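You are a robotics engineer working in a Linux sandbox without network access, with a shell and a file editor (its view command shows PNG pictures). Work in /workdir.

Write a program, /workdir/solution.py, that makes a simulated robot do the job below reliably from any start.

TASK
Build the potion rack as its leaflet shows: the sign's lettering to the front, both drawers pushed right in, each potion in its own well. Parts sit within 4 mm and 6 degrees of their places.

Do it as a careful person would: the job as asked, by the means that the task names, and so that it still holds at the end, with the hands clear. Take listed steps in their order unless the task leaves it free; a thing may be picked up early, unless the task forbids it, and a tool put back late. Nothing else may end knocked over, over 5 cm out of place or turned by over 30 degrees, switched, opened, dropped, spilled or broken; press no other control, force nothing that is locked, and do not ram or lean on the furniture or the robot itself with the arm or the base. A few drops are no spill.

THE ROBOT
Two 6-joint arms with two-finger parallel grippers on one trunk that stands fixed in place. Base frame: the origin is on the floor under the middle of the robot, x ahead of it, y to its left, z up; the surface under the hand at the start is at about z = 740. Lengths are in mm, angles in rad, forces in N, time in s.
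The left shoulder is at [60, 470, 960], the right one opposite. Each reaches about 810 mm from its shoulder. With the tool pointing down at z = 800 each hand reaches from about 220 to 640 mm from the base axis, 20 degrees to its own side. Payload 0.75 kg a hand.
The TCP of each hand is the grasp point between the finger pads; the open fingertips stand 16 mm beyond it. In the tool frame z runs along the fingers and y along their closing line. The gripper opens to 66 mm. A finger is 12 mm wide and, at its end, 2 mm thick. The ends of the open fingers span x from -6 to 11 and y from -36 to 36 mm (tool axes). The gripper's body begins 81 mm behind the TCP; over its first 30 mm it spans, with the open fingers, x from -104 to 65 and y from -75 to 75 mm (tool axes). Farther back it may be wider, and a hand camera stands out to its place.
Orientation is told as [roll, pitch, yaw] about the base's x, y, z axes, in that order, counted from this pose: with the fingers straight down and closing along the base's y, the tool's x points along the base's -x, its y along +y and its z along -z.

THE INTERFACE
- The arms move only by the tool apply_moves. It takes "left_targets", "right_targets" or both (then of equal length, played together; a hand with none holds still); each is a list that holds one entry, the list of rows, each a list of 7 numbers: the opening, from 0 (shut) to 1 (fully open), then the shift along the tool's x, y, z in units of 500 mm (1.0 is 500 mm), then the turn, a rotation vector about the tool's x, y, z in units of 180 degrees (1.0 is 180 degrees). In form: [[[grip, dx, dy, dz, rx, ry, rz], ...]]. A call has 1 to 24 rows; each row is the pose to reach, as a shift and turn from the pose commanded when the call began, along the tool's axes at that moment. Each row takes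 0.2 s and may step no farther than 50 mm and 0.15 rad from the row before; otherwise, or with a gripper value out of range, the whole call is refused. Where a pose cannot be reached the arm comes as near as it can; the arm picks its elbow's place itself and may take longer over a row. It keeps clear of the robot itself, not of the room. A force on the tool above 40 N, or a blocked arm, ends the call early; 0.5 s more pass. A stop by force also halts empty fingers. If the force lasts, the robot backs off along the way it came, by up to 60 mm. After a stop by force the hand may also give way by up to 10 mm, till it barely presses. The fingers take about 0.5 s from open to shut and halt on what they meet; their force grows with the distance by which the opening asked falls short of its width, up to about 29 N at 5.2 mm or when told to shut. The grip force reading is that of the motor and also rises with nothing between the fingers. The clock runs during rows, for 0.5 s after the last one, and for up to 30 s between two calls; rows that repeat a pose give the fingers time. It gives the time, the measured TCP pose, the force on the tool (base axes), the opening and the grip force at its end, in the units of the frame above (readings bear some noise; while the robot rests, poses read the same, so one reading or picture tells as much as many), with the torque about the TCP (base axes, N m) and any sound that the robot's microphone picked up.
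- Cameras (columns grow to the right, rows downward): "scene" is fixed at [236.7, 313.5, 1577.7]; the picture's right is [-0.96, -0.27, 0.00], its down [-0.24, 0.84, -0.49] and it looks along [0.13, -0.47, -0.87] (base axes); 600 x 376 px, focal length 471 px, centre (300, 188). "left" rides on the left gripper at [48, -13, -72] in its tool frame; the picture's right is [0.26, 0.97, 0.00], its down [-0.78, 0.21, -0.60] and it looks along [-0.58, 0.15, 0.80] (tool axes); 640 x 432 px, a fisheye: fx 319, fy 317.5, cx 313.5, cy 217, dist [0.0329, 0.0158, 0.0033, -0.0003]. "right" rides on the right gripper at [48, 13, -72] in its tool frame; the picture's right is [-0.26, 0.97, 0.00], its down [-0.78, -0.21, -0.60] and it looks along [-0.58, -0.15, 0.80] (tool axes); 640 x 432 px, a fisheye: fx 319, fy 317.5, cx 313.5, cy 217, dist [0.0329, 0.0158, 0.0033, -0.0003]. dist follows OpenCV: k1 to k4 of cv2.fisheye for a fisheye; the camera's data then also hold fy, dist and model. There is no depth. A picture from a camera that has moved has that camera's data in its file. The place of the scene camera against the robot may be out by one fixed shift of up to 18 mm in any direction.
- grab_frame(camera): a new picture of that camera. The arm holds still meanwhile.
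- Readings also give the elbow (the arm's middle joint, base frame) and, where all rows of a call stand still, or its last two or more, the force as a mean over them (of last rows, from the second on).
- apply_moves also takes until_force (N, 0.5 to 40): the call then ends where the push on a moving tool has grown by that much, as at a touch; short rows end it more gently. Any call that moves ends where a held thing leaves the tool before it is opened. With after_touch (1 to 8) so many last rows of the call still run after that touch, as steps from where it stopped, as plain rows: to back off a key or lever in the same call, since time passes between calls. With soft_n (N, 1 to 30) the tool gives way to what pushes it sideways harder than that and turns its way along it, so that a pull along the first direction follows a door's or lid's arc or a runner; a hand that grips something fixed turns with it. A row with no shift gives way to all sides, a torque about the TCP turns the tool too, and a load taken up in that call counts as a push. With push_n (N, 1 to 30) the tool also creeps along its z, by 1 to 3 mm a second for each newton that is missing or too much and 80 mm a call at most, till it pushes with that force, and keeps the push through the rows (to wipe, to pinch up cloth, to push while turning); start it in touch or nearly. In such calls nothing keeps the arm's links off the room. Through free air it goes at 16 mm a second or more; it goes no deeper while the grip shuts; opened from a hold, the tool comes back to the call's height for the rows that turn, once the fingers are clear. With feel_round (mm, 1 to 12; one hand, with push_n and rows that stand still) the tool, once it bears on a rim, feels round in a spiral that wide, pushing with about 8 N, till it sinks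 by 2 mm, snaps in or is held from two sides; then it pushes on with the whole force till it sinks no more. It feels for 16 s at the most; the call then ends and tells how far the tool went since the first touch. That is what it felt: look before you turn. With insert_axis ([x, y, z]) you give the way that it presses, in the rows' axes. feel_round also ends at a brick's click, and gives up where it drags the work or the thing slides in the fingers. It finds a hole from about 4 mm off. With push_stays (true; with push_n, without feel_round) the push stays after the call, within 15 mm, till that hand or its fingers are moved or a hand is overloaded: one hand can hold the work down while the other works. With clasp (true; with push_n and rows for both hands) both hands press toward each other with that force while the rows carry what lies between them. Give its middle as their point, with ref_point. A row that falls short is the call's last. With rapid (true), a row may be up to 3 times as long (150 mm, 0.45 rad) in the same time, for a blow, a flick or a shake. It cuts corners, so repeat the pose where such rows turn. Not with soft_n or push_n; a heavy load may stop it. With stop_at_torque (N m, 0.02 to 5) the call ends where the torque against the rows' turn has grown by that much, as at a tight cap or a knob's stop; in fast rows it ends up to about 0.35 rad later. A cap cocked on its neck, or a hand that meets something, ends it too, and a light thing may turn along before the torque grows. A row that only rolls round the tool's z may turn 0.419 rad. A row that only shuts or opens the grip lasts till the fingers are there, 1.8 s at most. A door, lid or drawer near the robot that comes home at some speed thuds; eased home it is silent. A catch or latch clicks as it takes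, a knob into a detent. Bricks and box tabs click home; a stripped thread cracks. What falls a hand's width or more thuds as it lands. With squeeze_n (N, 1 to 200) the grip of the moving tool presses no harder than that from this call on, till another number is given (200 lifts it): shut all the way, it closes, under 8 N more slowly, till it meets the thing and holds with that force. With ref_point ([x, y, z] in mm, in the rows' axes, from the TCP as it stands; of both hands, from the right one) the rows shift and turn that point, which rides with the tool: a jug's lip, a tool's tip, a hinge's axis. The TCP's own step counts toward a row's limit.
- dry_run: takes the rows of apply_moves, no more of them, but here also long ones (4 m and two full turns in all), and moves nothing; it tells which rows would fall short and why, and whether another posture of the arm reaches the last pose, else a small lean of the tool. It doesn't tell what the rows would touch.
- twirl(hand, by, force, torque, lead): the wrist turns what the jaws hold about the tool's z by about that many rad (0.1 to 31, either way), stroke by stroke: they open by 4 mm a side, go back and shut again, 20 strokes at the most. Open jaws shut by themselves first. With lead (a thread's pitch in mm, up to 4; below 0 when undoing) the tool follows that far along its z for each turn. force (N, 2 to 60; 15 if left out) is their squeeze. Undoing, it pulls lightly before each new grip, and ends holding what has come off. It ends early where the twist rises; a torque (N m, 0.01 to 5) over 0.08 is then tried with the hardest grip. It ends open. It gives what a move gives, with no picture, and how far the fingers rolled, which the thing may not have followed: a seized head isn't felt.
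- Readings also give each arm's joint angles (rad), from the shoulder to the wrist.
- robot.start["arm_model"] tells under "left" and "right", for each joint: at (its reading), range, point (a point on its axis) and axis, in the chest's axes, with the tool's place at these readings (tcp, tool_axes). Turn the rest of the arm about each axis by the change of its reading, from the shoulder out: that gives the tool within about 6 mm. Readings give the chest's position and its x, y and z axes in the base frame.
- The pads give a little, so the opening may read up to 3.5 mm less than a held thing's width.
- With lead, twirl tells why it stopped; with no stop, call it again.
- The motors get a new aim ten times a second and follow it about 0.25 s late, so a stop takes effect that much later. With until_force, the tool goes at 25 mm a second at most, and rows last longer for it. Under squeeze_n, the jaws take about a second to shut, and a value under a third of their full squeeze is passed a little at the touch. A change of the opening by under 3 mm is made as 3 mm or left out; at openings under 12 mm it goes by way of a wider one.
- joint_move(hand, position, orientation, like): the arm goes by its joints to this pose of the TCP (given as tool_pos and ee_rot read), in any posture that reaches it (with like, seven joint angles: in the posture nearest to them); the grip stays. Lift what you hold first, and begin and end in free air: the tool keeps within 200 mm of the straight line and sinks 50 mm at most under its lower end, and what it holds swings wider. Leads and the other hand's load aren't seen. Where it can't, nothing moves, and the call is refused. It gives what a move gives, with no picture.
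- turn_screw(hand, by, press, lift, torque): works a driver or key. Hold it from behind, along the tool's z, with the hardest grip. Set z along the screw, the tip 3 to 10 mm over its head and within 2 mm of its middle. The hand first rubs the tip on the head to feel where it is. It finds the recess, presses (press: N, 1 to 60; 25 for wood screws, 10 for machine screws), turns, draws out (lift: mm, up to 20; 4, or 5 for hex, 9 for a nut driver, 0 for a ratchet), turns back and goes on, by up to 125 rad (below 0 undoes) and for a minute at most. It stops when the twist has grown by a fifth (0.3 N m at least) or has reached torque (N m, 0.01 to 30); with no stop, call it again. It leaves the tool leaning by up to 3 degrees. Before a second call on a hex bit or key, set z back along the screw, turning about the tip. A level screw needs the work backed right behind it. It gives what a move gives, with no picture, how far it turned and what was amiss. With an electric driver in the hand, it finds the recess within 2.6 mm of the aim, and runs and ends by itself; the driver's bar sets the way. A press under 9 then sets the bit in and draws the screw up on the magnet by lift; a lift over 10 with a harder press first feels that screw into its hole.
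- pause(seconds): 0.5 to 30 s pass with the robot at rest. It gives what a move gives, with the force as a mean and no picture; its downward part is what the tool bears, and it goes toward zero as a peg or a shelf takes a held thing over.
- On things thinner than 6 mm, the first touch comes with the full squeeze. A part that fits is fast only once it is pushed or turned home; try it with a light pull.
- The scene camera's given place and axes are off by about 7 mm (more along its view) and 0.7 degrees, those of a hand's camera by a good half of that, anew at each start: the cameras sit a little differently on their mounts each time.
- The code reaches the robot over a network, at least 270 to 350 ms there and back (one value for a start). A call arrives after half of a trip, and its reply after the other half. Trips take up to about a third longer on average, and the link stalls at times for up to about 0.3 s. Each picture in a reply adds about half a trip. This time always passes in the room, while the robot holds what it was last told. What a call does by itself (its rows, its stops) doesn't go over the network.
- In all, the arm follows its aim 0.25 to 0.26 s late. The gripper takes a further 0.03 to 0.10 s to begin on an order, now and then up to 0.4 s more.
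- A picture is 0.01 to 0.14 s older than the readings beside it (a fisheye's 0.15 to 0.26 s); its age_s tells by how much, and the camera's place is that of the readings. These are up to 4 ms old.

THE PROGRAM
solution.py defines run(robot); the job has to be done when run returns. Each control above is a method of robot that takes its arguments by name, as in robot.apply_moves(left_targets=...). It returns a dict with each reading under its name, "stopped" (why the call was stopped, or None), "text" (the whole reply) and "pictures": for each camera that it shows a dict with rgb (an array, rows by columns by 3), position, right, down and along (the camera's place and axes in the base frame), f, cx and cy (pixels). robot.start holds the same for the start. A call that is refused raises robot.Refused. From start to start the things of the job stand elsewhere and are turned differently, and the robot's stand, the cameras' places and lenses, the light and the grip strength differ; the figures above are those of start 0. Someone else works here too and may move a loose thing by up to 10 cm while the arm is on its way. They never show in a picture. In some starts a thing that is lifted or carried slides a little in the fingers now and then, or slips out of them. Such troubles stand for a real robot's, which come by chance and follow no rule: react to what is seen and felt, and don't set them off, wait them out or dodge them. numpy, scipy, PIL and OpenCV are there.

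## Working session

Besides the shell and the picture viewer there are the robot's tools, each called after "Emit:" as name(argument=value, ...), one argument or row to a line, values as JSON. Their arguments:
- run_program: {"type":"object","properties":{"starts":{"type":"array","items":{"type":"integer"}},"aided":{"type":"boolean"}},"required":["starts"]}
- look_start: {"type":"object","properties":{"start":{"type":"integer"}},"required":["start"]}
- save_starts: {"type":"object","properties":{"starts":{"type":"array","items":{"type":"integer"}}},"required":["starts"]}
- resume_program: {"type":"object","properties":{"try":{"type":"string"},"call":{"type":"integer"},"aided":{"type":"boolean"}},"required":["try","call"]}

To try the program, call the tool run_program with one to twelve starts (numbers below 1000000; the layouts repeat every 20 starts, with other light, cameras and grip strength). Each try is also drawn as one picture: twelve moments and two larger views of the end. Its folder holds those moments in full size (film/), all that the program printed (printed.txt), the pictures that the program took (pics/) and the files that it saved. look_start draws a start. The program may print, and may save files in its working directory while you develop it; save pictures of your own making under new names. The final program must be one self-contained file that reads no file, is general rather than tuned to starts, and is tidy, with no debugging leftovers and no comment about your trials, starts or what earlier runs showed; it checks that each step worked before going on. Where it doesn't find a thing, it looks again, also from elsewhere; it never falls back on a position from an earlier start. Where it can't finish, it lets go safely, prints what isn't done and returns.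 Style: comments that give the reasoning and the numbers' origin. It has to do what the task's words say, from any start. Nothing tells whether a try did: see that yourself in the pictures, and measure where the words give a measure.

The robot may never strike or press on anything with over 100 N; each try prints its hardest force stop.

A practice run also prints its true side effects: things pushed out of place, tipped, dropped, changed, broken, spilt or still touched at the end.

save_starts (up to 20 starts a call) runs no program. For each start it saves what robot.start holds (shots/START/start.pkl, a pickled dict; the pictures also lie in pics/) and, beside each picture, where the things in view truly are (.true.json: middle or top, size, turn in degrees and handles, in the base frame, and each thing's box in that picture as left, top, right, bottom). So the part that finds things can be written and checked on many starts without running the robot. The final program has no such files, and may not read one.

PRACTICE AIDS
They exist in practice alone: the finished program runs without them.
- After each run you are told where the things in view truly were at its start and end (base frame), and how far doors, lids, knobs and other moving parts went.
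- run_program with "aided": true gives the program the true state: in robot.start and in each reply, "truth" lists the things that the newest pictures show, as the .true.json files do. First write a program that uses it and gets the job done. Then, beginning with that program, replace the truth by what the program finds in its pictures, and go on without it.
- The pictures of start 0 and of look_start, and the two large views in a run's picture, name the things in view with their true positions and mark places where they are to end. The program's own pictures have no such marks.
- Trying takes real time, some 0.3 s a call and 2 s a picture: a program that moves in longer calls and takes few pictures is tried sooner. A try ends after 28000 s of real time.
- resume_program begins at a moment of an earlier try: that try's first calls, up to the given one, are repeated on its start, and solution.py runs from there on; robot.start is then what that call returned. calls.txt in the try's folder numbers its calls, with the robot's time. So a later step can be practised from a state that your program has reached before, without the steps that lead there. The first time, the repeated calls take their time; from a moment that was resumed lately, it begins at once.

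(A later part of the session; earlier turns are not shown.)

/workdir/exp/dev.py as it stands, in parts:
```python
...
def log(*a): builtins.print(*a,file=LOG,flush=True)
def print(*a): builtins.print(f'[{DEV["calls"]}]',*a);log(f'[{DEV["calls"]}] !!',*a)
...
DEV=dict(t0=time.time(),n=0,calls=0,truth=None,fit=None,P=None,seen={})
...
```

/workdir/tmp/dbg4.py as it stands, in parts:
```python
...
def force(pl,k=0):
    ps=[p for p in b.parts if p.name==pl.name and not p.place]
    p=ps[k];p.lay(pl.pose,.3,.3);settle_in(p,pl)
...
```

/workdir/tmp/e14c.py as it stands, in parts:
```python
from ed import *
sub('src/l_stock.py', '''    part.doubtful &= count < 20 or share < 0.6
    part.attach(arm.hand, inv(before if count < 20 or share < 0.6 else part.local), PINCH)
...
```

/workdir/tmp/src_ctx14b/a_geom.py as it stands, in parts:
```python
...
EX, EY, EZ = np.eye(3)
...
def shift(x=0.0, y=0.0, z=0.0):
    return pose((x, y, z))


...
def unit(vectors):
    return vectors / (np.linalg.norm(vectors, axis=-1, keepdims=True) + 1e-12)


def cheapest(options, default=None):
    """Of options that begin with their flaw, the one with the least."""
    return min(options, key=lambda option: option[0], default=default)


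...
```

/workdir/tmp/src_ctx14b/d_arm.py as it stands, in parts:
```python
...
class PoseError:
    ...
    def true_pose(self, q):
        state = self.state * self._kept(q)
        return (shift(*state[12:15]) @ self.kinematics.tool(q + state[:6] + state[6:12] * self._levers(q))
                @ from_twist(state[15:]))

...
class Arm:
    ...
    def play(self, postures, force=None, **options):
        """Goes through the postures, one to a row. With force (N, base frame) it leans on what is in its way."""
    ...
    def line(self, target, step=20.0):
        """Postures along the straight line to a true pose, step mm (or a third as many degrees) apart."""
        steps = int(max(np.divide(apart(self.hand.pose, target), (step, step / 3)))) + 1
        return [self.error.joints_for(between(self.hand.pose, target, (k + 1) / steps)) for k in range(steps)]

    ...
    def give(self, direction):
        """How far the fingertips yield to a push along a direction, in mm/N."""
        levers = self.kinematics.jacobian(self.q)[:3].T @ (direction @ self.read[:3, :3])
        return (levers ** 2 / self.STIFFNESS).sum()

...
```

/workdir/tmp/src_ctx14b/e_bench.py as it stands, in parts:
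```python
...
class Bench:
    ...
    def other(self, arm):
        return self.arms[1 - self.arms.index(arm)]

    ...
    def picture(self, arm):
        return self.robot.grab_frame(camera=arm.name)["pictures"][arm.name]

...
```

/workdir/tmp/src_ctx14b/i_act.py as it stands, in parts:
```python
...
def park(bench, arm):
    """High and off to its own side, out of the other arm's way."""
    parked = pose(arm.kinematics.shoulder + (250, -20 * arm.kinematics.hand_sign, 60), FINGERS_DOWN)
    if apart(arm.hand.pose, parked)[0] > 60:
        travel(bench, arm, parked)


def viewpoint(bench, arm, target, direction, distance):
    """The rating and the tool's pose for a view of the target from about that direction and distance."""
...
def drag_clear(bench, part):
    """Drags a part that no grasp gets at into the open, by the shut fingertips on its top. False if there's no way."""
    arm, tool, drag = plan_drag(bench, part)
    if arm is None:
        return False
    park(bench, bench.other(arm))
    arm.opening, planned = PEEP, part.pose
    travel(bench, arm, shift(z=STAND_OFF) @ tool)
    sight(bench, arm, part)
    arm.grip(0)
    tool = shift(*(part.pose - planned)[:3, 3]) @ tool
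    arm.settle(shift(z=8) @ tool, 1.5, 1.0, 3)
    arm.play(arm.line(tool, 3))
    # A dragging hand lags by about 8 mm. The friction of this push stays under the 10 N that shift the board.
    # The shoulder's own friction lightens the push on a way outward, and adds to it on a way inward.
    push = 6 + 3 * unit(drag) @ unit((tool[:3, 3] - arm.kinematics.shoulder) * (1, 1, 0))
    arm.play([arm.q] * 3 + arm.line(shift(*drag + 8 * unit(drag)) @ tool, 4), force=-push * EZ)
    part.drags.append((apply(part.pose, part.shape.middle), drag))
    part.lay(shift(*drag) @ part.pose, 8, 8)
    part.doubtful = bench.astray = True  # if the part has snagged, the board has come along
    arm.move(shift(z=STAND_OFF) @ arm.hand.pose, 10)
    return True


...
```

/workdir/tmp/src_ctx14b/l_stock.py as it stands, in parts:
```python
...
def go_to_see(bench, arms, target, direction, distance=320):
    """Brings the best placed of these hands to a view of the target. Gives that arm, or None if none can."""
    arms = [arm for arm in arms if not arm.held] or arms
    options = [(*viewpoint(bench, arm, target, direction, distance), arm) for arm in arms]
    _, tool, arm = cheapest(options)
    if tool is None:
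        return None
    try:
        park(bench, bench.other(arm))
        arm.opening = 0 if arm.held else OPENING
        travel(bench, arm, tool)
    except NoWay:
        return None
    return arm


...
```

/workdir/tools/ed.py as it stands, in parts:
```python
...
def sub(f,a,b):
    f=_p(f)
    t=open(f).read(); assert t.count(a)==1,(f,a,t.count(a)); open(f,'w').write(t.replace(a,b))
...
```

```bash
cd /workdir && ./py tools/mont.py tmp/m.png 3 0.55 0 runs/051_start539/fit0286.jpg runs/051_start539/fit0297.jpg runs/051_start539/fit0317.jpg runs/051_start539/fit0325.jpg runs/051_start539/fit0334.jpg runs/051_start539/fit0342.jpg; sed -n 20,233p src/f_plan.py
```

```text
            points = points[((points > b.low - FAR) & (points < b.high + FAR)).all(1)]
            least = min(least, b.gaps(points).min(initial=FAR))
    return least


@functools.lru_cache(None)
def hand_shape(hand_sign, opening):
    fingers = [moved(shift(y=side * opening / 2), solid) for side in (-1, 1) for solid in sum(finger_solids(side), [])]
    return Shape([], fingers + palm_solids(hand_sign))


class Grasp:
    """The tool's pose in a part's frame. flaw rates it for carrying, seating_flaw for fitting the part in."""

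    def __init__(self, tool, width, flaw, seating_flaw):
        self.tool, self.width, self.flaw, self.seating_flaw = tool, width, flaw, seating_flaw
        self.pinch = apply(tool, PINCH)
        self.wide, self.loose = int(min(width + 18, OPENING)), int(min(width + 8, OPENING))

    def fits(self, width):
        """The pads give, so the opening reads up to 3.5 mm less than the part's width."""
        return max(self.width - 4, 0.6) < width < self.width + 2.5


# Where each kind of part can be pinched: the point, the closing line, the width, and the two flaws.
# Only one of the places that a part's symmetry makes alike is listed.
NEVER = np.inf
PINCHES = {
    "side": [((x, 0, z), EY, 8, flaw, seating) for x, z, flaw, seating in (
        (-42, 36, 0.8, 3), (-22, 38, 0.3, 0.2), (-4, 40, 0.1, 0), (0, 56, 0, 0.4), (2, 78, 0, 1.5), (20, 44, 0, 0.9),
        (22, 81, 0, 2), (44, 40, 0.3, 3), (44, 70, 0.2, 4), (44, 105, 0.2, 8), (44, 138, 0.3, NEVER))]
    + [((44, y, z), EX, 24, 2 + abs(y) / 3, NEVER) for y in (-3, 0, 3) for z in (112, 135)]
    + [((-52, y, 32), EZ, 36, 3.5, NEVER) for y in (-3, 3)],
    "divider": [((x, 0, z), EY, 8, 0, seating) for x, z, seating in ((0, 32, 0), (-11, 32, 0.2), (-24, 34, 2.5))]
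    + [((x, y, z), EZ, width, 3, NEVER) for x, z, width in ((-32, 31.5, 35), (-10, 24.5, 49)) for y in (-3, 3)]
    + [((0, y, 4), EX, 44, 3, NEVER) for y in (-3, 3)],
    "tread": [((0, y, 9), EX, 42, y / 100, y / 25) for y in (0, 10, 20, 35)]
    + [((0, 66, 9), EX, 42, 0.8, NEVER), ((0, 76, 7), EZ, 14, 1, NEVER), ((-12, 0, 7), EZ, 14, 1, 3),
       ((0, 50, 5), EX, 42, 1.5, NEVER)],
    "sign": [((0, y, z), EX, 6, abs(y) / 80, abs(y) / 60)
             for y, z in ((0, 27), (-24, 26), (24, 26), (-48, 25), (48, 25), (-72, 22), (72, 22))]
    + [((x, y, width / 2), EZ, width, 3 + abs(y) / 80, NEVER) for x in (-3.5, 3.5)
       for y, width in ((0, 40), (-42, 38), (42, 38), (-76, 33), (76, 33))],
    "drawer": [((-19, 0, 21), EY, 57, 0.2, 0), ((6, 0, 21), EY, 57, 0, 3)]
    + [((-27.5, y, 27), EX, 5, 0.5, 0.5) for y in (-15, 15)] + [((6, y, 23), EY, 3, 1, NEVER) for y in (-27, 27)]
    + [((6, y, 15.5), EZ, 31, 2, NEVER) for y in (-25, 25)],
    "potion": [((0, 0, 21), EY, 22, 0, 0), ((0, 0, 44), EY, 9.4, 1, 2), ((0, 0, 25), EZ, 50, 3, NEVER)],
}
SYMMETRIES = {"divider": 2, "tread": 2, "potion": 24}  # turns about z that leave a part the same


def pinching(point, across, angles):
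    """The tool's poses that shut on a point along a line, coming at it from these angles round that line."""
    for angle, sign in itertools.product(angles, (1, -1)):
        along = rot(across * angle * DEG) @ np.roll(across, 1)
        yield pose(point, np.column_stack([np.cross(sign * across, along), sign * across, along])) @ shift(*-PINCH)


def gets_round(shape, grasp, skew=np.eye(4)):
    """Whether the open hand clears the part, and both fingers meet it as they shut, even if the hand is 3 mm out."""
    def distance(hand, tool):
        return gap(hand, tool, shape, np.eye(4))

    tool = grasp.tool @ skew
    return (all(distance(FINGER_SHAPES[side], tool @ shift(x, side * (grasp.width / 2 - 3), -3)) < 0
                for side in (-1, 1) for x in (-3, 3))
            and distance(hand_shape(0, int(grasp.width + 3)), grasp.tool) > 0.3
            and all(distance(hand_shape(0, grasp.wide), tool @ shift(z=-back)) > 3.5 for back in (-3, 20, 45)))


@functools.lru_cache(None)
def grasps_of(name):
    """All ways of coming at the pinches in which the hand clears the part itself."""
    # The upper tread goes in between the posts, where a few degrees count.
    angles = np.arange(0, 360, 7.5 if name == "tread" else 15)
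    found = [Grasp(tool, width, *flaws) for point, across, width, *flaws in PINCHES[name.split()[-1]]
             for tool in pinching(point, across, angles)]
    found = [grasp for grasp in found if gets_round(SHAPES[name], grasp)]
    if name == "tread":
        # With one finger in a well, the hand stays in front of the posts and can lean, which gives more reach.
        found += [Grasp(tool, 11.5, 1.5, 2) for y in (-WELL_Y, WELL_Y)
                  for tool in pinching((-15.2, y, 13), EX, (250, 255, 270, 285, 290))]
    return found


def symmetries_of(name):
    count = SYMMETRIES.get(name.split()[-1], 1)
    return [turn(EZ, 360 * k / count) for k in range(count)]


def posture_flaw(arm, tools):
    """Rates the postures for a stack of tool poses; infinite where the arm can't work in them."""
    tools = shift(*-arm.error.state[12:15]) @ tools
    q = arm.kinematics.joints(tools) - arm.error.state[:6]
    stretch, wrist = arm.kinematics.stretch(tools), q[..., 4] / DEG
    margin = np.minimum(q - arm.kinematics.limits[:, 0], arm.kinematics.limits[:, 1] - q).min(-1)
    # The arm is straight at 606 mm. A straight wrist is singular, and a folded one nears the forearm.
    flaw = (np.maximum(stretch - 555, 0) / 25) ** 2 + (np.maximum(45 - wrist, 0) / 12) ** 2
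    flaw = flaw + (np.maximum(wrist - 92, 0) / 12) ** 2 + 0.1 * q[..., 3] ** 2 + 0.03 * q[..., 5] ** 2
    return np.where((stretch < 598) & (wrist > 22) & (wrist < 112) & (margin > 0.12), flaw, np.inf)


def crowding(arm, opening, tools, obstacles):
    """Rates how near the hand comes to the obstacles in these poses; infinite where it would touch."""
    shape, flaw = hand_shape(arm.kinematics.hand_sign, opening), 0.0
    for body in obstacles:
        where = body.pose
        least = min(gap(shape, tool, body.shape, where) for tool in tools)
        if least < 1:
            return np.inf
        # Within 3.5 mm the hand's error may make it graze, which is harmless on the board and the plinth.
        nearness = (max(12 - least, 0) / 5) ** 2 + 3 * max(3.5 - least, 0)
        flaw += nearness * (0.3 if body.name in ("board", "plinth") else 1)
    return flaw


def forearm_points(arm, q):
    points = arm.kinematics.frames(q + arm.error.state[:6])[0] + arm.error.state[12:15]
    return np.linspace(points[2], points[3], 8)


def room_at(bench, arm, q):
    """The least gap between the arm, with what it holds, and all else."""
    tool, other = arm.error.true_pose(q), bench.other(arm)
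    moving = [(hand_shape(arm.kinematics.hand_sign, int(max(arm.opening, arm.width))), tool)]
    if arm.held:
        moving.append((arm.held.shape, tool @ arm.held.local))
    obstacles = bench.obstacles(arm.held) + other.bodies
    least = min(gap(*mover, body.shape, body.pose) for mover in moving for body in obstacles)
    # A forearm is taken as 40 mm in radius.
    own, others = forearm_points(arm, q), forearm_points(other, other.q)
    least = min([least, np.linalg.norm(own[:, None] - others, axis=2).min() - 80]
                + [shape.gaps(apply(inv(where), others)).min() - 40 for shape, where in moving]
                + [body.shape.gaps(apply(inv(body.pose), own)).min() - 40 for body in obstacles])
    return least


def raised(arm, q, height):
    """The posture so much higher, drawn in toward the shoulder as far as the reach asks for."""
    tool = shift(z=height) @ arm.kinematics.tool(q)
    inward = unit((arm.kinematics.shoulder - apply(tool, (0, 0, -HAND))) * (1, 1, 0))
    for _ in range(30):
        if arm.kinematics.stretch(tool) > 590:
            tool = shift(*8 * inward) @ tool
    return arm.kinematics.joints(tool)


def way_out(bench, arm, q):
    """The posture 35 mm on, in the direction that gives the most room; the same one if none gives more.

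    Out of a long narrow, such as beside a post, it is twice as far.
    """
    def options(length):
        for rank, direction in enumerate(directions, 1):
            tools = np.array([shift(*share * length * direction) @ tool for share in (0.15, 0.35, 0.65, 1)])
            postures = arm.kinematics.joints(tools)
            rooms = [min(room_at(bench, arm, posture), ROOMY) for posture in postures]
            if arm.kinematics.stretch(tools).max() < 600 and min(rooms) > own - 1:
                yield sum(rooms) - rank, postures[-1], rooms[-1]

    tool, own = arm.kinematics.tool(q), min(room_at(bench, arm, q), ROOMY)
    back, best = -tool[:3, 2], (4 * own + 2, q, own)
    directions = (EZ, back, unit(EZ + back), unit(EZ - EX), -EX) if arm.held else (back, unit(EZ + back), EZ)
    for length, enough in (35, ROOMY), (70, 12):
        if best[2] < enough:
            best = best_rated([best, *options(length)])
    return best[1]


def plan_path(bench, arm, goal):
    """Postures, one to a row, that lead to the goal posture: straight if there is room, else over the top."""
    def distance(a, b):
        mm, degrees = apart(arm.kinematics.tool(a), arm.kinematics.tool(b))
        return mm + 1.5 * degrees  # a degree moves the far end of a part by 1.5 mm

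    def room(q, wanted, growth):
        """The room at a posture, or None if it is too little. Near the path's ends it need only grow from theirs."""
        needed = min(wanted, *(own - 1 + growth * distance(q, end) for end, own in ends))
        found = room_at(bench, arm, q) if q[4] > 0.25 else -np.inf
        return found if found >= needed else None

    def rows(corners, *needs):
        coarse = [start]
        for a, b in zip(corners, corners[1:]):
            coarse.extend(np.linspace(a, b, int(np.ceil(np.abs((b - a) / JOINT_STEPS).max())) + 1)[1:])
        rooms = {0: ends[0][1]}
        for k in 1 + random.permutation(len(coarse) - 1):
            rooms[k] = room(coarse[k], *needs)
            if rooms[k] is None:
                return None
        # The less room, the shorter the rows: the arm then strays less, and no corner slips between two checks.
        path = []
        for k, (a, b) in enumerate(zip(coarse, coarse[1:])):
            least = min(rooms[k], rooms[k + 1])
            steps = np.linspace(a, b, int(distance(a, b) / max(1.2 * least, 8)) + 2 if least < FAR else 2)[1:]
            if any(room(q, *needs) is None for q in steps[:-1]):
                return None
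            path.extend(steps)
        return path or [goal]

    random, start, limits = np.random.default_rng(0), arm.q, arm.kinematics.limits
    ends = [(q, room_at(bench, arm, q)) for q in (start, goal)]
    outs = [way_out(bench, arm, q) for q in (start, goal)]
    heights = sorted(itertools.product((0, 50, 110, 180), repeat=2), key=sum)
    needs = (ROOMY, 0.25, 0), (ROOMY, 0.25, 1), (14, 0.15, 0), (14, 0.1, 3), (8, 0.04, 3), (7, 0.01, 2)
    for wanted, growth, strays in needs:
        for rises, _ in itertools.product(heights, range(max(strays, 1))):
            first, last = (raised(arm, q, rise) if rise else q for q, rise in zip(outs, rises))
            stray = (first + last) / 2 + random.normal((0, -0.3, 0, 0, 0, 0), (0.25, 0.2, 0.25, 0.4, 0.3, 0.7))
            corners = np.array([start, outs[0], first, stray if strays else first, last, outs[1], goal])
            if ((corners[2:] > limits[:, 0]) & (corners[2:] < limits[:, 1])).all():
                if path := rows(corners, wanted, growth):
                    return path
    return None
```

View /workdir/tmp/m.png

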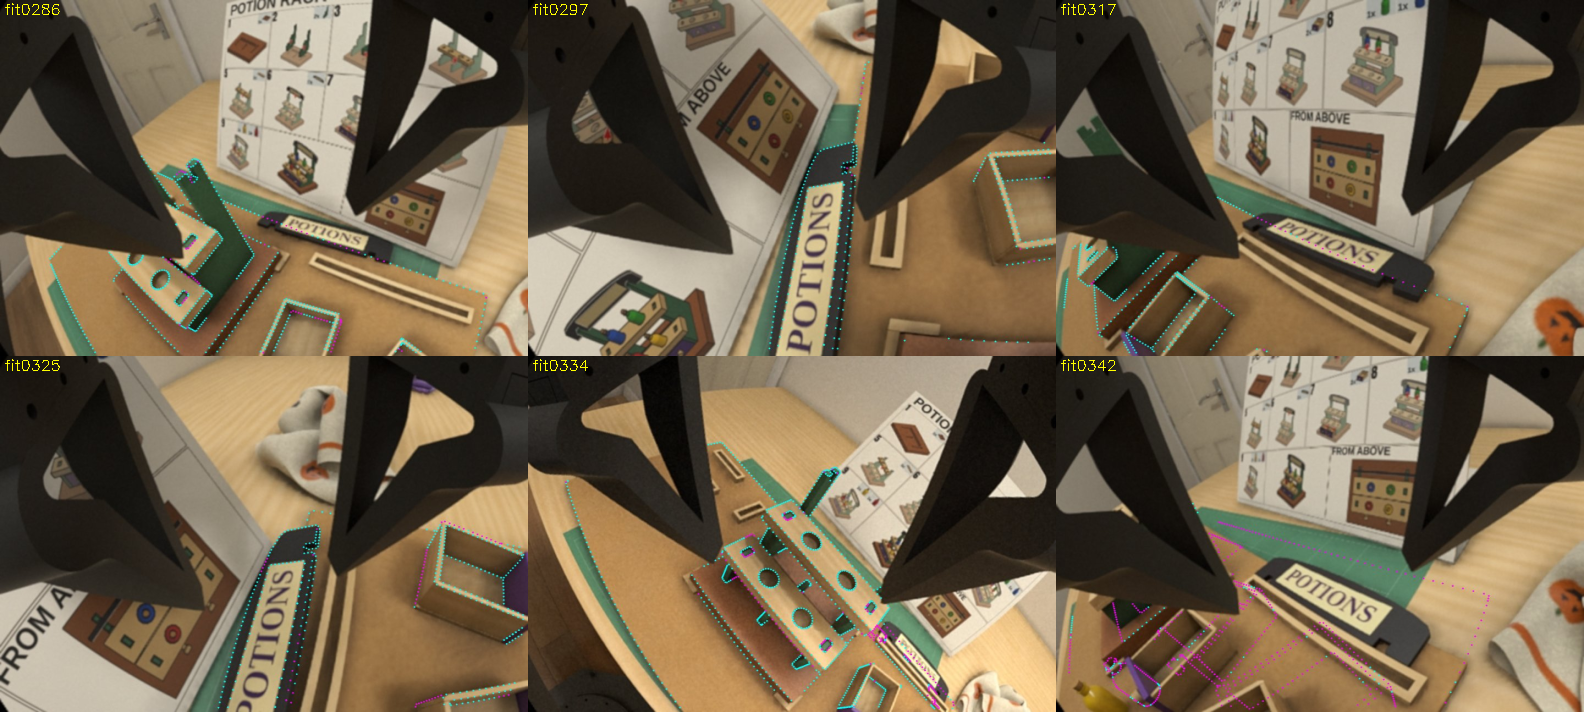

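```bash
cd /workdir && sed -n 84,213p src/d_arm.py; sed -n '/^def board_solids/,/^def surroundings/p' src/b_shapes.py; ls runs/051_start539 | grep state | tr '\n' ' '
```

```text
        return effect

    def doubt_at(self, q):
        doubt, effect = self._spread(q)
        return effect @ doubt @ effect.T

    def learn(self, q, tool, tool_doubt):
        """Takes in the outcome of a fit that began from true_pose(q) and doubt_at(q)."""
        doubt, effect = self._spread(q)
        before = effect @ doubt @ effect.T
        gain = doubt @ effect.T @ np.linalg.inv(before)
        self.state, self.last = self.state * self._kept(q), q
        for _ in range(3):
            self.state = self.state + gain @ to_twist(inv(self.true_pose(q)) @ tool)
        self.doubt = doubt - gain @ (before - tool_doubt) @ gain.T


class Arm:
    # Measured in free air, for each joint, in rad: the command leads the reading by LEAD_UP while the angle
    # grows and by LEAD_DOWN while it shrinks. The shoulder's large figure is the arm's weight at 480 mm.
    LEAD_UP = np.array([3, -3.5, 4, 4, 6, 3.5]) / 1000
    LEAD_DOWN = np.array([-3, -40, -14, -3, -6, -4]) / 1000
    STIFFNESS = np.array([120, 165, 180, 70, 120, 20]) * 1000.0  # N mm / rad, from pressing on the board

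    def __init__(self, robot, name):
        self.robot, self.name = robot, name
        self.kinematics = Kinematics(robot.start["arm_model"][name], robot.start["chest position"])
        self.error = PoseError(self.kinematics)
        self.hand = Body(name + " hand", np.eye(4), Shape([], palm_solids(self.kinematics.hand_sign)))
        self.fingers = [Body(name + " finger", np.eye(4), FINGER_SHAPES[side], self.hand) for side in (-1, 1)]
        self.note(robot.start)
        mount = inv(self.read) @ camera_pose(robot.start["pictures"][name])
        self.camera = Body(name + " camera", mount, None, self.hand)
        self.opening, self.held, self.grasp = OPENING, None, None
        self.heading, self.trim = np.zeros(6), np.zeros((2, 6))
        self.aim, self.aim_is_exact = self.read, False

    @property
    def bodies(self):
        return [self.hand, *self.fingers]

    def note(self, reply):
        axes = Rotation.from_euler("xyz", reply[self.name + "_ee_rot"]).as_matrix() @ FINGERS_DOWN
        self.read = pose(reply[self.name + "_tool_pos"], axes)
        self.q = self.kinematics.joints(self.read)
        self.width = reply[self.name + "_width"]
        self.hand.local = self.error.true_pose(self.q)
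        self.set_fingers(self.width)

    def set_fingers(self, width):
        for side, finger in zip((-1, 1), self.fingers):
            finger.local = shift(y=side * width / 2)

    def _lead(self, q):
        """What the command must be ahead of the reading to get the joints through their friction."""
        lever = np.linalg.norm((self.kinematics.tool(q)[:3, 3] - self.kinematics.shoulder)[:2])
        down = self.LEAD_DOWN * (1, 0.25 + 0.75 * lever / 480, 1, 1, 1, 1) + self.trim[0]
        return down + (self.LEAD_UP + self.trim[1] - down) * (self.heading + 1) / 2

    def _send(self, aims, **options):
        """Plays the aims as rows, 24 to a call."""
        while aims:
            rows = [[self.opening / OPENING, *(to_twist(inv(self.aim) @ aim) / ROW_UNITS).tolist()]
                    for aim in aims[:24]]
            try:
                reply = self.robot.apply_moves(**{self.name + "_targets": [rows]}, **options)
            except self.robot.Refused as refusal:
                raise NoWay(f"the {self.name} arm's move was refused: {refusal}") from refusal
            self.note(reply)
            if reply["stopped"] or "out of reach" in reply["text"]:
                self.aim, self.aim_is_exact = self.read, False
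                if reply["stopped"]:
                    raise Mishap(f"the {self.name} arm has {reply['stopped']}")
                raise NoWay(f"the {self.name} arm doesn't reach")
            self.aim, aims = aims[:24][-1], aims[24:]

    def resync(self):
        """Rows count from the commanded pose, which isn't told; a joint move on the spot sets it. Needs free air."""
        if not self.aim_is_exact:
            aim = self.kinematics.tool(self.q + self._lead(self.q))
            angles = Rotation.from_matrix(aim[:3, :3] @ FINGERS_DOWN).as_euler("xyz")
            try:
                self.note(self.robot.joint_move(hand=self.name, position=aim[:3, 3].tolist(),
                                                orientation=angles.tolist(), like=np.insert(self.q, 2, 0).tolist()))
                self.aim, self.aim_is_exact = aim, True
            except self.robot.Refused:
                pass  # the leads' trim makes up for it until the next chance

    def play(self, postures, force=None, **options):
        """Goes through the postures, one to a row. With force (N, base frame) it leans on what is in its way."""
        aims, previous = [], self.q
        for q in postures:
            motion, load, previous = q - previous, 0, q
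            if force is not None:
                # The joints are kept on the point of going where it pushes, whatever else they do meanwhile.
                jacobian = self.kinematics.jacobian(q)
                push = np.append(force @ self.kinematics.tool(q)[:3, :3], np.zeros(3))
                motion, load = np.linalg.solve(jacobian, 10 * unit(push)), jacobian.T @ push / self.STIFFNESS
            self.heading = np.clip(self.heading + motion / 0.002, -1, 1)
            aim, last = self.kinematics.tool(q + self._lead(q) + load), (aims or [self.aim])[-1]
            steps = int(max(np.divide(apart(last, aim), (45, 8)))) + 1  # a row may step 50 mm and 8.6 degrees
            aims += [between(last, aim, (k + 1) / steps) for k in range(steps)]
        self._send(aims + aims[-1:], **options)

    def line(self, target, step=20.0):
        """Postures along the straight line to a true pose, step mm (or a third as many degrees) apart."""
        steps = int(max(np.divide(apart(self.hand.pose, target), (step, step / 3)))) + 1
        return [self.error.joints_for(between(self.hand.pose, target, (k + 1) / steps)) for k in range(steps)]

    def move(self, target, step=20.0, **options):
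        """A straight move through free air; what it misses by trims the leads."""
        postures = self.line(target, step)
        self.play(postures, **options)
        miss = np.clip(postures[-1] - self.q, -0.015, 0.015)
        self.trim = np.clip(self.trim + miss * (0.35 + 0.2 * np.outer((-1, 1), self.heading)), -0.025, 0.025)

    def settle(self, target, mm=1.0, degrees=0.6, tries=5):
        for _ in range(tries):
            if max(np.divide(apart(self.hand.pose, target), (mm, degrees))) < 1:
                break
            self.move(target)

    def give(self, direction):
        """How far the fingertips yield to a push along a direction, in mm/N."""
        levers = self.kinematics.jacobian(self.q)[:3].T @ (direction @ self.read[:3, :3])
        return (levers ** 2 / self.STIFFNESS).sum()

    def grip(self, opening):
        self.opening = opening
        self._send([self.aim] * 3)
def board_solids():
    """The board, with its rails and the stops at the plinth's corners."""
    rails = []
    for name, x, y, yaw, length in RAILS:
        where, half = shift(x, y) @ turn(EZ, yaw + 90 * (name == "sign")), 6 if name == "sign" else 7
        rails += [moved(where, box(about(0, length), about(side * half, 5), (0, 12), "wood")) for side in (-1, 1)]
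    stops = [box(about(x * 73, 28), about(y * 88, 28), (0, 8), "wood") for x in (-1, 1) for y in (-1, 1)]
    return [box((-175, 125), (-330, 330), (-8, 0), "board")], rails + stops


def unexplored_solids():
    """Where loose parts may stand before they have been seen; a side, the tallest, is 164 mm high."""
    return [box((-200, 140), (-360, 360), (0, 170), "wood")]


def ground_solids():
    return [box((-210, 160), (-270, 270), (-9, -8), "mat"), box((-230, 420), (-900, 550), (-50, -9), "bench")]


def surroundings_solids():
state102.pkl state104.pkl state132.pkl state138.pkl state162.pkl state165.pkl state201.pkl state203.pkl state221.pkl state255.pkl state257.pkl state270.pkl state280.pkl state305.pkl state330.pkl state350.pkl state439.pkl state47.pkl state49.pkl state75.pkl state8.pkl 
```

```bash
cd /workdir && cat > tmp/e14f.py <<'EOF'
from ed import *
sub('src/l_stock.py', '''    options = [(*viewpoint(bench, arm, target, direction, distance), arm) for arm in arms]
    _, tool, arm = cheapest(options)
    if tool is None:
        return None
    try:
        park(bench, bench.other(arm))
''', '''    try:
        if len(arms) == 1:
            park(bench, bench.other(arms[0]))  # it may stand just where this one would look from
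        _, tool, arm = cheapest([(*viewpoint(bench, arm, target, direction, distance), arm) for arm in arms])
        if tool is None:
            return None
        park(bench, bench.other(arm))
''')
sub('src/i_act.py', '''    arm.play([arm.q] * 3 + arm.line(shift(*drag + 8 * unit(drag)) @ tool, 4), force=-push * EZ)
''', '''    arm.play([arm.q] * 3, force=-push * EZ)
    for q in arm.line(shift(*drag + 8 * unit(drag)) @ tool, 3):
        arm.play([q], force=-push * EZ)
        draglog(bench, arm, part, q, drag, tool, push)
''')
EOF
./py tmp/e14f.py; cat > exp/dragx.py <<'EOF'
RESUME='/workdir/runs/051_start539/state305.pkl'
def draglog(b,arm,part,q,drag,tool,push):
    d=unit(drag);lag=(arm.error.true_pose(q)-arm.hand.pose)[:3,3]
    b.picture(arm);T={t['name']:t for t in DEV['truth']}
    s=' '.join(f"{k.split()[-1]}{np.array(T[k]['centre'])}{T[k]['yaw']:.0f}" for k in T if k in ('potions sign','potion rack board'))
    log(f'   drag{DEV["calls"]} {drag} push{push:.0f} give{arm.give(d):.2f} gone{(arm.hand.pose-tool)[:3,3]@d:.1f} lag{lag@d:.1f} z{lag[2]:.1f} F{arm.force} Fd{arm.force@d:.1f} {s}')
_si=settle_in
def settle_in(p,pl):
    _si(p,pl);print(pl.title,'settled');raise RuntimeError('CAP')
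EOF
./py tools/build.py dev dragx
```

```text
3054 lines
```

Emit:
resume_program(
  try="051_start539",
  call=305,
  aided=true,
)

```text
start 539: the program ran to its end; ended at 1234 s after 213 calls; force stops 0; side effects: none; picture: runs/052_start539/film.png
truly, at the start (base frame, mm): stepped side middle [568.0, 176.0, 831.0], turned 0.0 degrees; bottle tread middle [405.0, 188.0, 756.0], turned -44.0 degrees; herb drawer middle [472.0, -251.0, 766.0], turned -80.0 degrees; stepped side middle [508.0, 164.0, 831.0], turned -180.0 degrees; bottle tread middle [321.0, -152.0, 756.0], turned 79.0 degrees; herb drawer middle [472.0, -348.0, 766.0], turned -105.0 degrees; drawer divider middle [538.0, 68.0, 773.0], turned -90.0 degrees; potions sign middle [571.0, -302.0, 769.0], turned -90.0 degrees; red potion middle [378.0, -327.0, 774.0], turned -90.0 degrees; yellow potion middle [397.0, -236.0, 774.0], turned 5.0 degrees; blue potion middle [368.0, -380.0, 774.0], turned 83.0 degrees; green potion middle [353.0, -271.0, 774.0], turned -90.0 degrees; potion rack plinth middle [478.0, -80.0, 764.0], turned -90.0 degrees; potion rack board middle [453.0, -80.0, 750.0], turned -90.0 degrees; potion rack leaflet middle [741.0, -169.0, 873.0], turned -96.0 degrees
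truly, at the end (base frame, mm): stepped side middle [447.0, -139.0, 837.0], turned -95.0 degrees; bottle tread middle [462.0, -74.0, 854.0], turned -95.0 degrees; herb drawer middle [429.0, -243.0, 766.0], turned -84.0 degrees; stepped side middle [458.0, -7.0, 837.0], turned -95.0 degrees; bottle tread middle [418.0, -70.0, 812.0], turned 85.0 degrees; herb drawer middle [422.0, -340.0, 766.0], turned -109.0 degrees; drawer divider middle [434.0, -71.0, 780.0], turned 86.0 degrees; potions sign middle [497.0, -76.0, 919.0], turned -95.0 degrees; red potion middle [331.0, -312.0, 774.0], turned -94.0 degrees; yellow potion middle [356.0, -223.0, 774.0], turned 1.0 degrees; blue potion middle [317.0, -364.0, 774.0], turned 79.0 degrees; green potion middle [310.0, -254.0, 774.0], turned -94.0 degrees; potion rack plinth middle [447.0, -72.0, 764.0], turned -95.0 degrees; potion rack board middle [421.0, -71.0, 750.0], turned -95.0 degrees; potion rack leaflet middle [741.0, -169.0, 873.0], turned -96.0 degrees; tea towel middle [598.0, -553.0, 760.0], its own corners [[592.0, -685.0, 741.0], [658.0, -571.0, 742.0], [541.0, -448.0, 741.0], [571.0, -637.0, 759.0]], 23% lying open
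[518] sign settled
[518] CAP
[518] real 427 s
```

```bash
cd /workdir && grep -v "awkward\|lean" runs/052_start539/log.txt | cut -c1-175 | awk '/drag[0-9]/{n++; if(n>34 && n%3) next} {print}' | head -100
```

```text
== checkpoint 305
   look309 l marks=632,0.88 hand[ 0.9 -0.5  0.7 -0.3 -0.3  0.1] sign:108,0.39 DOUBT:sign
   look314 r marks=608,0.87 hand[-0.3 -0.2 -0.8 -0.  -0.1  0. ] sign:197,0.37 DOUBT:sign
[314] find_missing ['sign']
   look316 r marks=78,0.77 hand[-2.1 -1.5 -0.1 -0.   0.4 -0.1]
   look318 r marks=431,0.92 hand[0.9 0.5 0.  0.1 0.1 0.1]
   seek sign (True, 170) True [ 110.3 -216.3   12.3   -2.3  113.5    3. ] err[ 0.6 -1.2  2.4] 7s
   look320 r marks=189,0.90 hand[-0.2  0.4  0.4 -0.1  0.2 -0.1]
   seek sign (True, 35) True [ 110.4 -216.2   11.3   -2.3  113.8    3. ] err[ 0.7 -1.1  1.2] 12s
   look323 l marks=185,0.90 hand[-0.3 -0.3 -0.6  0.1  0.1 -0.1]
   look326 r marks=239,0.93 hand[-0.4  0.4  0.1  0.1 -0.   0. ]
[326] drag_clear sign
   look328 r marks=11,1.00 hand[-0.1  1.8  0.5  0.3 -0.3  0.2] sign=143,0.95 at[ 110.3 -215.2   11.    -2.3  113.9    3.3] err[ 0.6 -0.   0.9]
   drag335 [-57.2  33.   18.6] push4 give1.82 gone0.3 lag2.8 z0.9 F[ 4.3  1.  13.7] Fd0.6 sign[ 606. -293.  752.]-87 board[453. -80. 750.]-90
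   drag337 [-57.2  33.   18.6] push4 give1.82 gone0.7 lag5.4 z1.5 F[10.5  0.6 11. ] Fd-5.5 sign[ 606. -293.  752.]-87 board[453. -80. 750.]-90
   drag339 [-57.2  33.   18.6] push4 give1.82 gone2.1 lag6.9 z2.4 F[11.7  0.3 11.3] Fd-6.5 sign[ 604. -293.  752.]-87 board[453. -80. 750.]-90
   drag341 [-57.2  33.   18.6] push4 give1.81 gone4.6 lag7.3 z3.3 F[10.8  1.2 11.2] Fd-5.4 sign[ 602. -293.  752.]-88 board[453. -80. 750.]-90
   drag343 [-57.2  33.   18.6] push4 give1.80 gone6.4 lag8.5 z4.0 F[11.2 -0.3 10.3] Fd-6.7 sign[ 600. -293.  752.]-90 board[453. -80. 750.]-90
   drag345 [-57.2  33.   18.6] push4 give1.79 gone9.6 lag8.2 z5.0 F[ 9.5 -0.9  9.9] Fd-5.7 sign[ 599. -293.  752.]-90 board[453. -80. 750.]-90
   drag347 [-57.2  33.   18.6] push4 give1.79 gone12.1 lag8.7 z5.9 F[10.6  0.2  9.1] Fd-6.3 sign[ 599. -293.  752.]-90 board[453. -80. 750.]-90
   drag349 [-57.2  33.   18.6] push4 give1.79 gone14.1 lag9.6 z6.7 F[10.3 -0.7  9.9] Fd-6.2 sign[ 599. -293.  752.]-90 board[453. -80. 750.]-90
   drag351 [-57.2  33.   18.6] push4 give1.79 gone17.8 lag8.8 z7.3 F[ 9.8 -0.6  8. ] Fd-6.3 sign[ 599. -293.  752.]-90 board[453. -80. 750.]-90
   drag353 [-57.2  33.   18.6] push4 give1.78 gone18.1 lag11.4 z8.0 F[15.6  1.   7.4] Fd-10.5 sign[ 599. -293.  752.]-90 board[453. -80. 750.]-90
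   drag355 [-57.2  33.   18.6] push4 give1.78 gone19.8 lag12.7 z8.7 F[15.5 -0.1  6.2] Fd-11.3 sign[ 598. -293.  752.]-90 board[452. -80. 750.]-90
   drag357 [-57.2  33.   18.6] push4 give1.78 gone23.8 lag11.6 z9.8 F[14.8 -0.2  6.5] Fd-10.7 sign[ 594. -293.  752.]-91 board[449. -79. 750.]-91
   drag359 [-57.2  33.   18.6] push4 give1.78 gone26.3 lag12.1 z10.7 F[15.   0.6  4.4] Fd-11.0 sign[ 591. -293.  752.]-91 board[448. -78. 750.]-91
   drag361 [-57.2  33.   18.6] push4 give1.78 gone29.8 lag11.5 z11.3 F[15.9 -0.1  4.9] Fd-12.0 sign[ 589. -293.  752.]-91 board[446. -78. 750.]-91
   drag363 [-57.2  33.   18.6] push4 give1.77 gone34.3 lag10.0 z12.3 F[14.  -0.4  3.8] Fd-10.8 sign[ 584. -293.  752.]-91 board[443. -77. 750.]-92
   drag365 [-57.2  33.   18.6] push4 give1.77 gone36.8 lag10.4 z13.0 F[14.  -0.5  2.4] Fd-11.3 sign[ 582. -293.  752.]-92 board[441. -76. 750.]-92
   drag367 [-57.2  33.   18.6] push4 give1.77 gone39.8 lag10.3 z13.8 F[14.2  0.5  3.6] Fd-10.6 sign[ 580. -293.  752.]-92 board[439. -76. 750.]-92
   drag369 [-57.2  33.   18.6] push4 give1.77 gone42.5 lag10.6 z14.7 F[14.2 -0.2  1.7] Fd-11.5 sign[ 577. -293.  752.]-92 board[437. -75. 750.]-92
   drag371 [-57.2  33.   18.6] push4 give1.76 gone47.2 lag8.8 z15.6 F[14.5  0.5  1.2] Fd-11.5 sign[ 573. -293.  752.]-92 board[435. -74. 750.]-93
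   drag373 [-57.2  33.   18.6] push4 give1.76 gone49.7 lag9.2 z16.4 F[13.6  0.3  1.8] Fd-10.7 sign[ 571. -293.  752.]-93 board[433. -74. 750.]-93
   drag375 [-57.2  33.   18.6] push4 give1.76 gone53.0 lag8.9 z17.4 F[12.8  0.9  0.6] Fd-10.1 sign[ 568. -293.  752.]-93 board[431. -73. 750.]-93
   drag377 [-57.2  33.   18.6] push4 give1.76 gone56.6 lag8.2 z18.3 F[12.5  0.3  0.7] Fd-10.1 sign[ 565. -293.  752.]-93 board[429. -73. 750.]-94
   drag379 [-57.2  33.   18.6] push4 give1.76 gone59.1 lag8.6 z19.2 F[12.2  0.3 -0.2] Fd-10.1 sign[ 562. -293.  752.]-94 board[427. -72. 750.]-94
   drag381 [-57.2  33.   18.6] push4 give1.75 gone61.7 lag9.0 z19.7 F[13.   1.1  0.2] Fd-10.3 sign[ 560. -293.  752.]-94 board[425. -72. 750.]-94
   drag383 [-57.2  33.   18.6] push4 give1.75 gone65.2 lag8.5 z20.7 F[12.4  1.1 -1.2] Fd-10.1 sign[ 556. -293.  752.]-94 board[423. -71. 750.]-94
   drag385 [-57.2  33.   18.6] push4 give1.75 gone68.4 lag8.2 z21.4 F[12.9  1.1 -1.2] Fd-10.5 sign[ 554. -293.  752.]-94 board[421. -71. 750.]-95
== checkpoint 386
   look391 l marks=597,0.86 hand[ 17.1 -53.9  22.   -2.1  -6.  -12.9] DOUBT:sign
   look396 r marks=641,0.86 hand[-15.3 -30.6   7.8  -0.3  -1.2  -4.1] DOUBT:sign
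[396] find_missing ['sign']
   look398 r marks=314,0.82 hand[ 0.9  1.   0.3  0.1 -0.1 -0.1]
   look400 r marks=256,0.90 hand[ 1.1  0.3  0.1  0.  -0.1 -0.1]
   seek sign (True, 170) True [ 103.  -213.     7.     0.1   92.7   -0.5] err[-3.1 -2.1  3. ] 6s
   look402 r marks=181,0.85 hand[-0.6 -0.5  0.2 -0.1 -0.1 -0.2]
   seek sign (True, 35) True [ 103.7 -213.4    5.7    0.1   91.9   -0.4] err[-2.4 -2.5  2.1] 13s
   look405 l marks=161,0.94 hand[-0.7 -0.6 -1.   0.1 -0.1 -0.1]
   look408 r marks=282,0.90 hand[-1.   0.4  0.1 -0.  -0.1 -0.2]
[408] drag_clear sign
   look410 r marks=7,1.00 hand[-1.2 -0.2 -0.9  0.2 -0.  -0.2] sign=159,0.99 at[ 104.5 -212.4    5.    -0.1   92.6   -0. ] err[-1.5 -1.4  1.1]
   drag417 [15.6  9.   0. ] push9 give1.24 gone0.3 lag3.1 z-0.1 F[-2.3 -1.6 16.6] Fd-2.8 sign[ 553. -293.  752.]-94 board[421. -71. 750.]-95
   drag419 [15.6  9.   0. ] push9 give1.23 gone1.4 lag4.8 z-0.1 F[-6.3 -3.9 20.1] Fd-7.4 sign[ 554. -293.  752.]-94 board[421. -71. 750.]-95
   drag421 [15.6  9.   0. ] push9 give1.22 gone3.2 lag5.8 z-0.0 F[-7.2 -4.7 20. ] Fd-8.6 sign[ 555. -293.  751.]-94 board[421. -71. 750.]-95
   drag423 [15.6  9.   0. ] push9 give1.21 gone6.7 lag5.1 z0.6 F[-5.  -4.9 19.4] Fd-6.8 sign[ 558. -292.  750.]-94 board[421. -71. 750.]-95
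   drag425 [15.6  9.   0. ] push9 give1.21 gone9.2 lag5.4 z1.5 F[-6.1 -4.4 17.7] Fd-7.5 sign[ 561. -291.  749.]-94 board[421. -71. 750.]-95
   drag427 [15.6  9.   0. ] push9 give1.20 gone11.4 lag6.1 z2.0 F[-9.3 -4.3 20. ] Fd-10.2 sign[ 563. -290.  749.]-95 board[421. -71. 750.]-95
   drag429 [15.6  9.   0. ] push9 give1.19 gone13.9 lag6.5 z2.7 F[-7.7 -4.8 18.3] Fd-9.1 sign[ 565. -289.  748.]-95 board[421. -71. 750.]-95
   drag431 [15.6  9.   0. ] push9 give1.18 gone16.9 lag6.3 z3.0 F[-7.4 -4.9 18.3] Fd-8.9 sign[ 566. -289.  748.]-95 board[421. -71. 750.]-95
== checkpoint 434
   look439 l marks=548,0.91 hand[ 0.7  0.3  1.2 -0.1 -0.2  0.2] DOUBT:sign
   look444 r marks=600,0.89 hand[71.7  8.9 -8.   0.   0.2  1.4] DOUBT:sign
[444] find_missing ['sign']
   look446 r marks=240,0.87 hand[ 0.5 -0.3  0.8 -0.   0.1 -0.1]
   look448 r marks=230,0.87 hand[ 1.4  0.9 -0.8  0.1  0.  -0.1]
   seek sign (True, 170) True [ 117.6 -207.1    5.6    0.4  107.     0.3] err[-1.9 -1.3  0.7] 7s
   look450 r marks=165,0.84 hand[-0.5 -1.1  0.6 -0.1 -0.2 -0.2]
   seek sign (True, 35) True [ 117.6 -207.4    6.5    0.2  107.    -0.2] err[-1.9 -1.6  1.6] 12s
   look453 l marks=152,0.95 hand[-0.5 -0.5 -1.   0.  -0.2 -0.2]
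   look456 r marks=286,0.88 hand[-0.1 -0.1  0.2 -0.  -0.1 -0.1]
[456] pick_up sign R 3.9 p[ -3 -81 16] z[-3 -2 -9] cam[-1 10 -2] str634
   look459 r marks=37,0.95 hand[ 0.2  1.3  0.   0.3  0.1 -0.2] sign=69,0.96 at[ 118.3 -206.5    5.5    0.1  106.9    0. ] err[-1.1 -0.7  0.7]
   look463 r marks=25,0.92 hand[ 0.1  0.5 -0.1 -0.1 -0.  -0. ] sign=70,0.91 at[ 118.3 -206.6    5.4    0.2  106.8    0.1] err[-1.1 -0.8  0.6]
   look471 r marks=22,0.91 hand[-0.2  0.1 -0.5 -0.   0.  -0. ] sign=45,0.94 w=30.8 slid[1.6 5.5] at[ 117.3 -207.2   33.7   -0.3  103.5   -2.1] err[ 1.2 -1.8 -1. ]
== checkpoint 471
   look473 r marks=21,0.95 hand[ 0.   0.1 -0.2  0.   0.  -0. ] sign=45,0.98 w=30.8 slid[0.7 1.4] at[ 117.8 -206.9   35.2   -0.6  104.7   -1.7] err[ 0.5 -1.3 -0.9]
[473] hand_over sign [276.9  68.3 927.7] L 0.0 p[ 0 24 26] z[-5 -6 -6] cam[-7 -1 7] str436
   look476 r marks=19,1.00 hand[-0.1 -0.5  0.1  0.2 -0.1 -0.2] sign=58,0.84 w=30.8 slid[1.2 2.8] at[-207.6  138.2  177.7   38.9  112.4   62.4] err[1.5 3.3 0. ]
   look478 l marks=62,0.78 hand[-1.2  1.9 -1.5 -0.2 -0.4  0.2] sign=120,0.98 at[-210.1  139.9  176.3   39.8  112.5   61. ] err[ 0.3  4.8 -0.6]
   look482 l marks=33,0.88 hand[-0.3 -0.2  0.4  0.  -0.2 -0.1] sign=115,0.93 at[-210.3  139.6  175.7   39.6  112.5   60.9] err[-0.   4.6  0.9]
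   look491 l marks=34,0.97 hand[ 0.1 -0.2 -0.2 -0.1  0.1  0.1] sign=87,0.95 w=5.1 slid[1.7 0.8] at[-209.9  138.   175.7   40.1  111.7   61.4] err[0.4 5.  1. ]
== checkpoint 493
   look495 l marks=63,0.98 hand[ 0.1  1.3 -1.1  0.  -0.  -0.1] sign=87,0.96 w=5.1 slid[1.7 0.7] at[-210.   139.   176.    40.1  111.7   61. ] err[0.4 5.8 2.3]
[495] seat sign L 2.7 p[ 0 24 26] z[-0 -9 -5] cam[ 0 5 -9] str588 pivot[-3.  0.  0.] entry[  3.5   2.5  19.5   0.  -10.    0. ]
   look499 l marks=133,0.90 hand[-0.6  0.9 -1.4 -0.1  0.1  0.2] sign=88,0.93 w=5.1 slid[1.8 0.8] at[ 58.2   2.7 183.5   0.3  -9.4  -0. ] err[-0.1  2.8  1.2]
   look501 l marks=134,0.88 hand[ 0.3 -0.3 -0.3 -0.1 -0.1 -0.1] sign=88,0.88 w=5.1 slid[1.7 1. ] at[ 57.2   1.6 174.3  -0.3 -10.2   0.2] err[-0.4  3.   1. ]
    sweep (array([-0., -1., -0.]), 12.147058823529411, np.float64(7.0)) [ 0.9  2.7  4.5  0.5 -8.7  0.1]
    sweep (array([-1., -0., -0.]), 2.5, np.float64(14.0)) [ 0.9  2.7  4.5  0.5 -8.7  0.1]
   look508 l marks=107,0.80 hand[-0.2  0.6 -0.2 -0.1  0.1  0. ] sign=48,0.74 w=5.1 slid[1.8 1.1] at[ 52.    0.5 153.8  -0.5  -8.8  -0.1] err[0.8 2.4 0.6]
   look511 l marks=106,0.82 hand[-0.3 -0.2 -0.  -0.   0.   0. ] sign=36,0.87 w=5.1 slid[1.8 0.4] at[ 50.2  -0.8 150.2   0.3   0.7   0.1] err[0.2 2.7 0.2]
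    seating sign -> True [-0.  -3.6  0.7 -0.3  1.   0.3]
   look515 l marks=147,0.93 hand[-0.3  0.5 -0.4  0.1  0.1  0.1] sign=80,0.99 at[ 50.    2.2 150.5   0.2   0.4  -0.3] err[0.1 1.7 0.5]
== checkpoint 515
   look518 l marks=358,0.89 hand[-0.6 -1.3  0.6 -0.1  0.1  0. ]
   refit sign 2 views 348,0.97 moved[-0.1  0.3 -0.1 -0.1  0.1 -0.1] err[0.1 0.6 0.9] 1s
   sits sign True [ 0.2  0.9  0.9 -0.3 -0.1 -0.5]
[518] settle_in sign [ 0.2  0.9  0.9 -0.3 -0.1 -0.5]
[518] !! sign settled
[518] !! CAP
```

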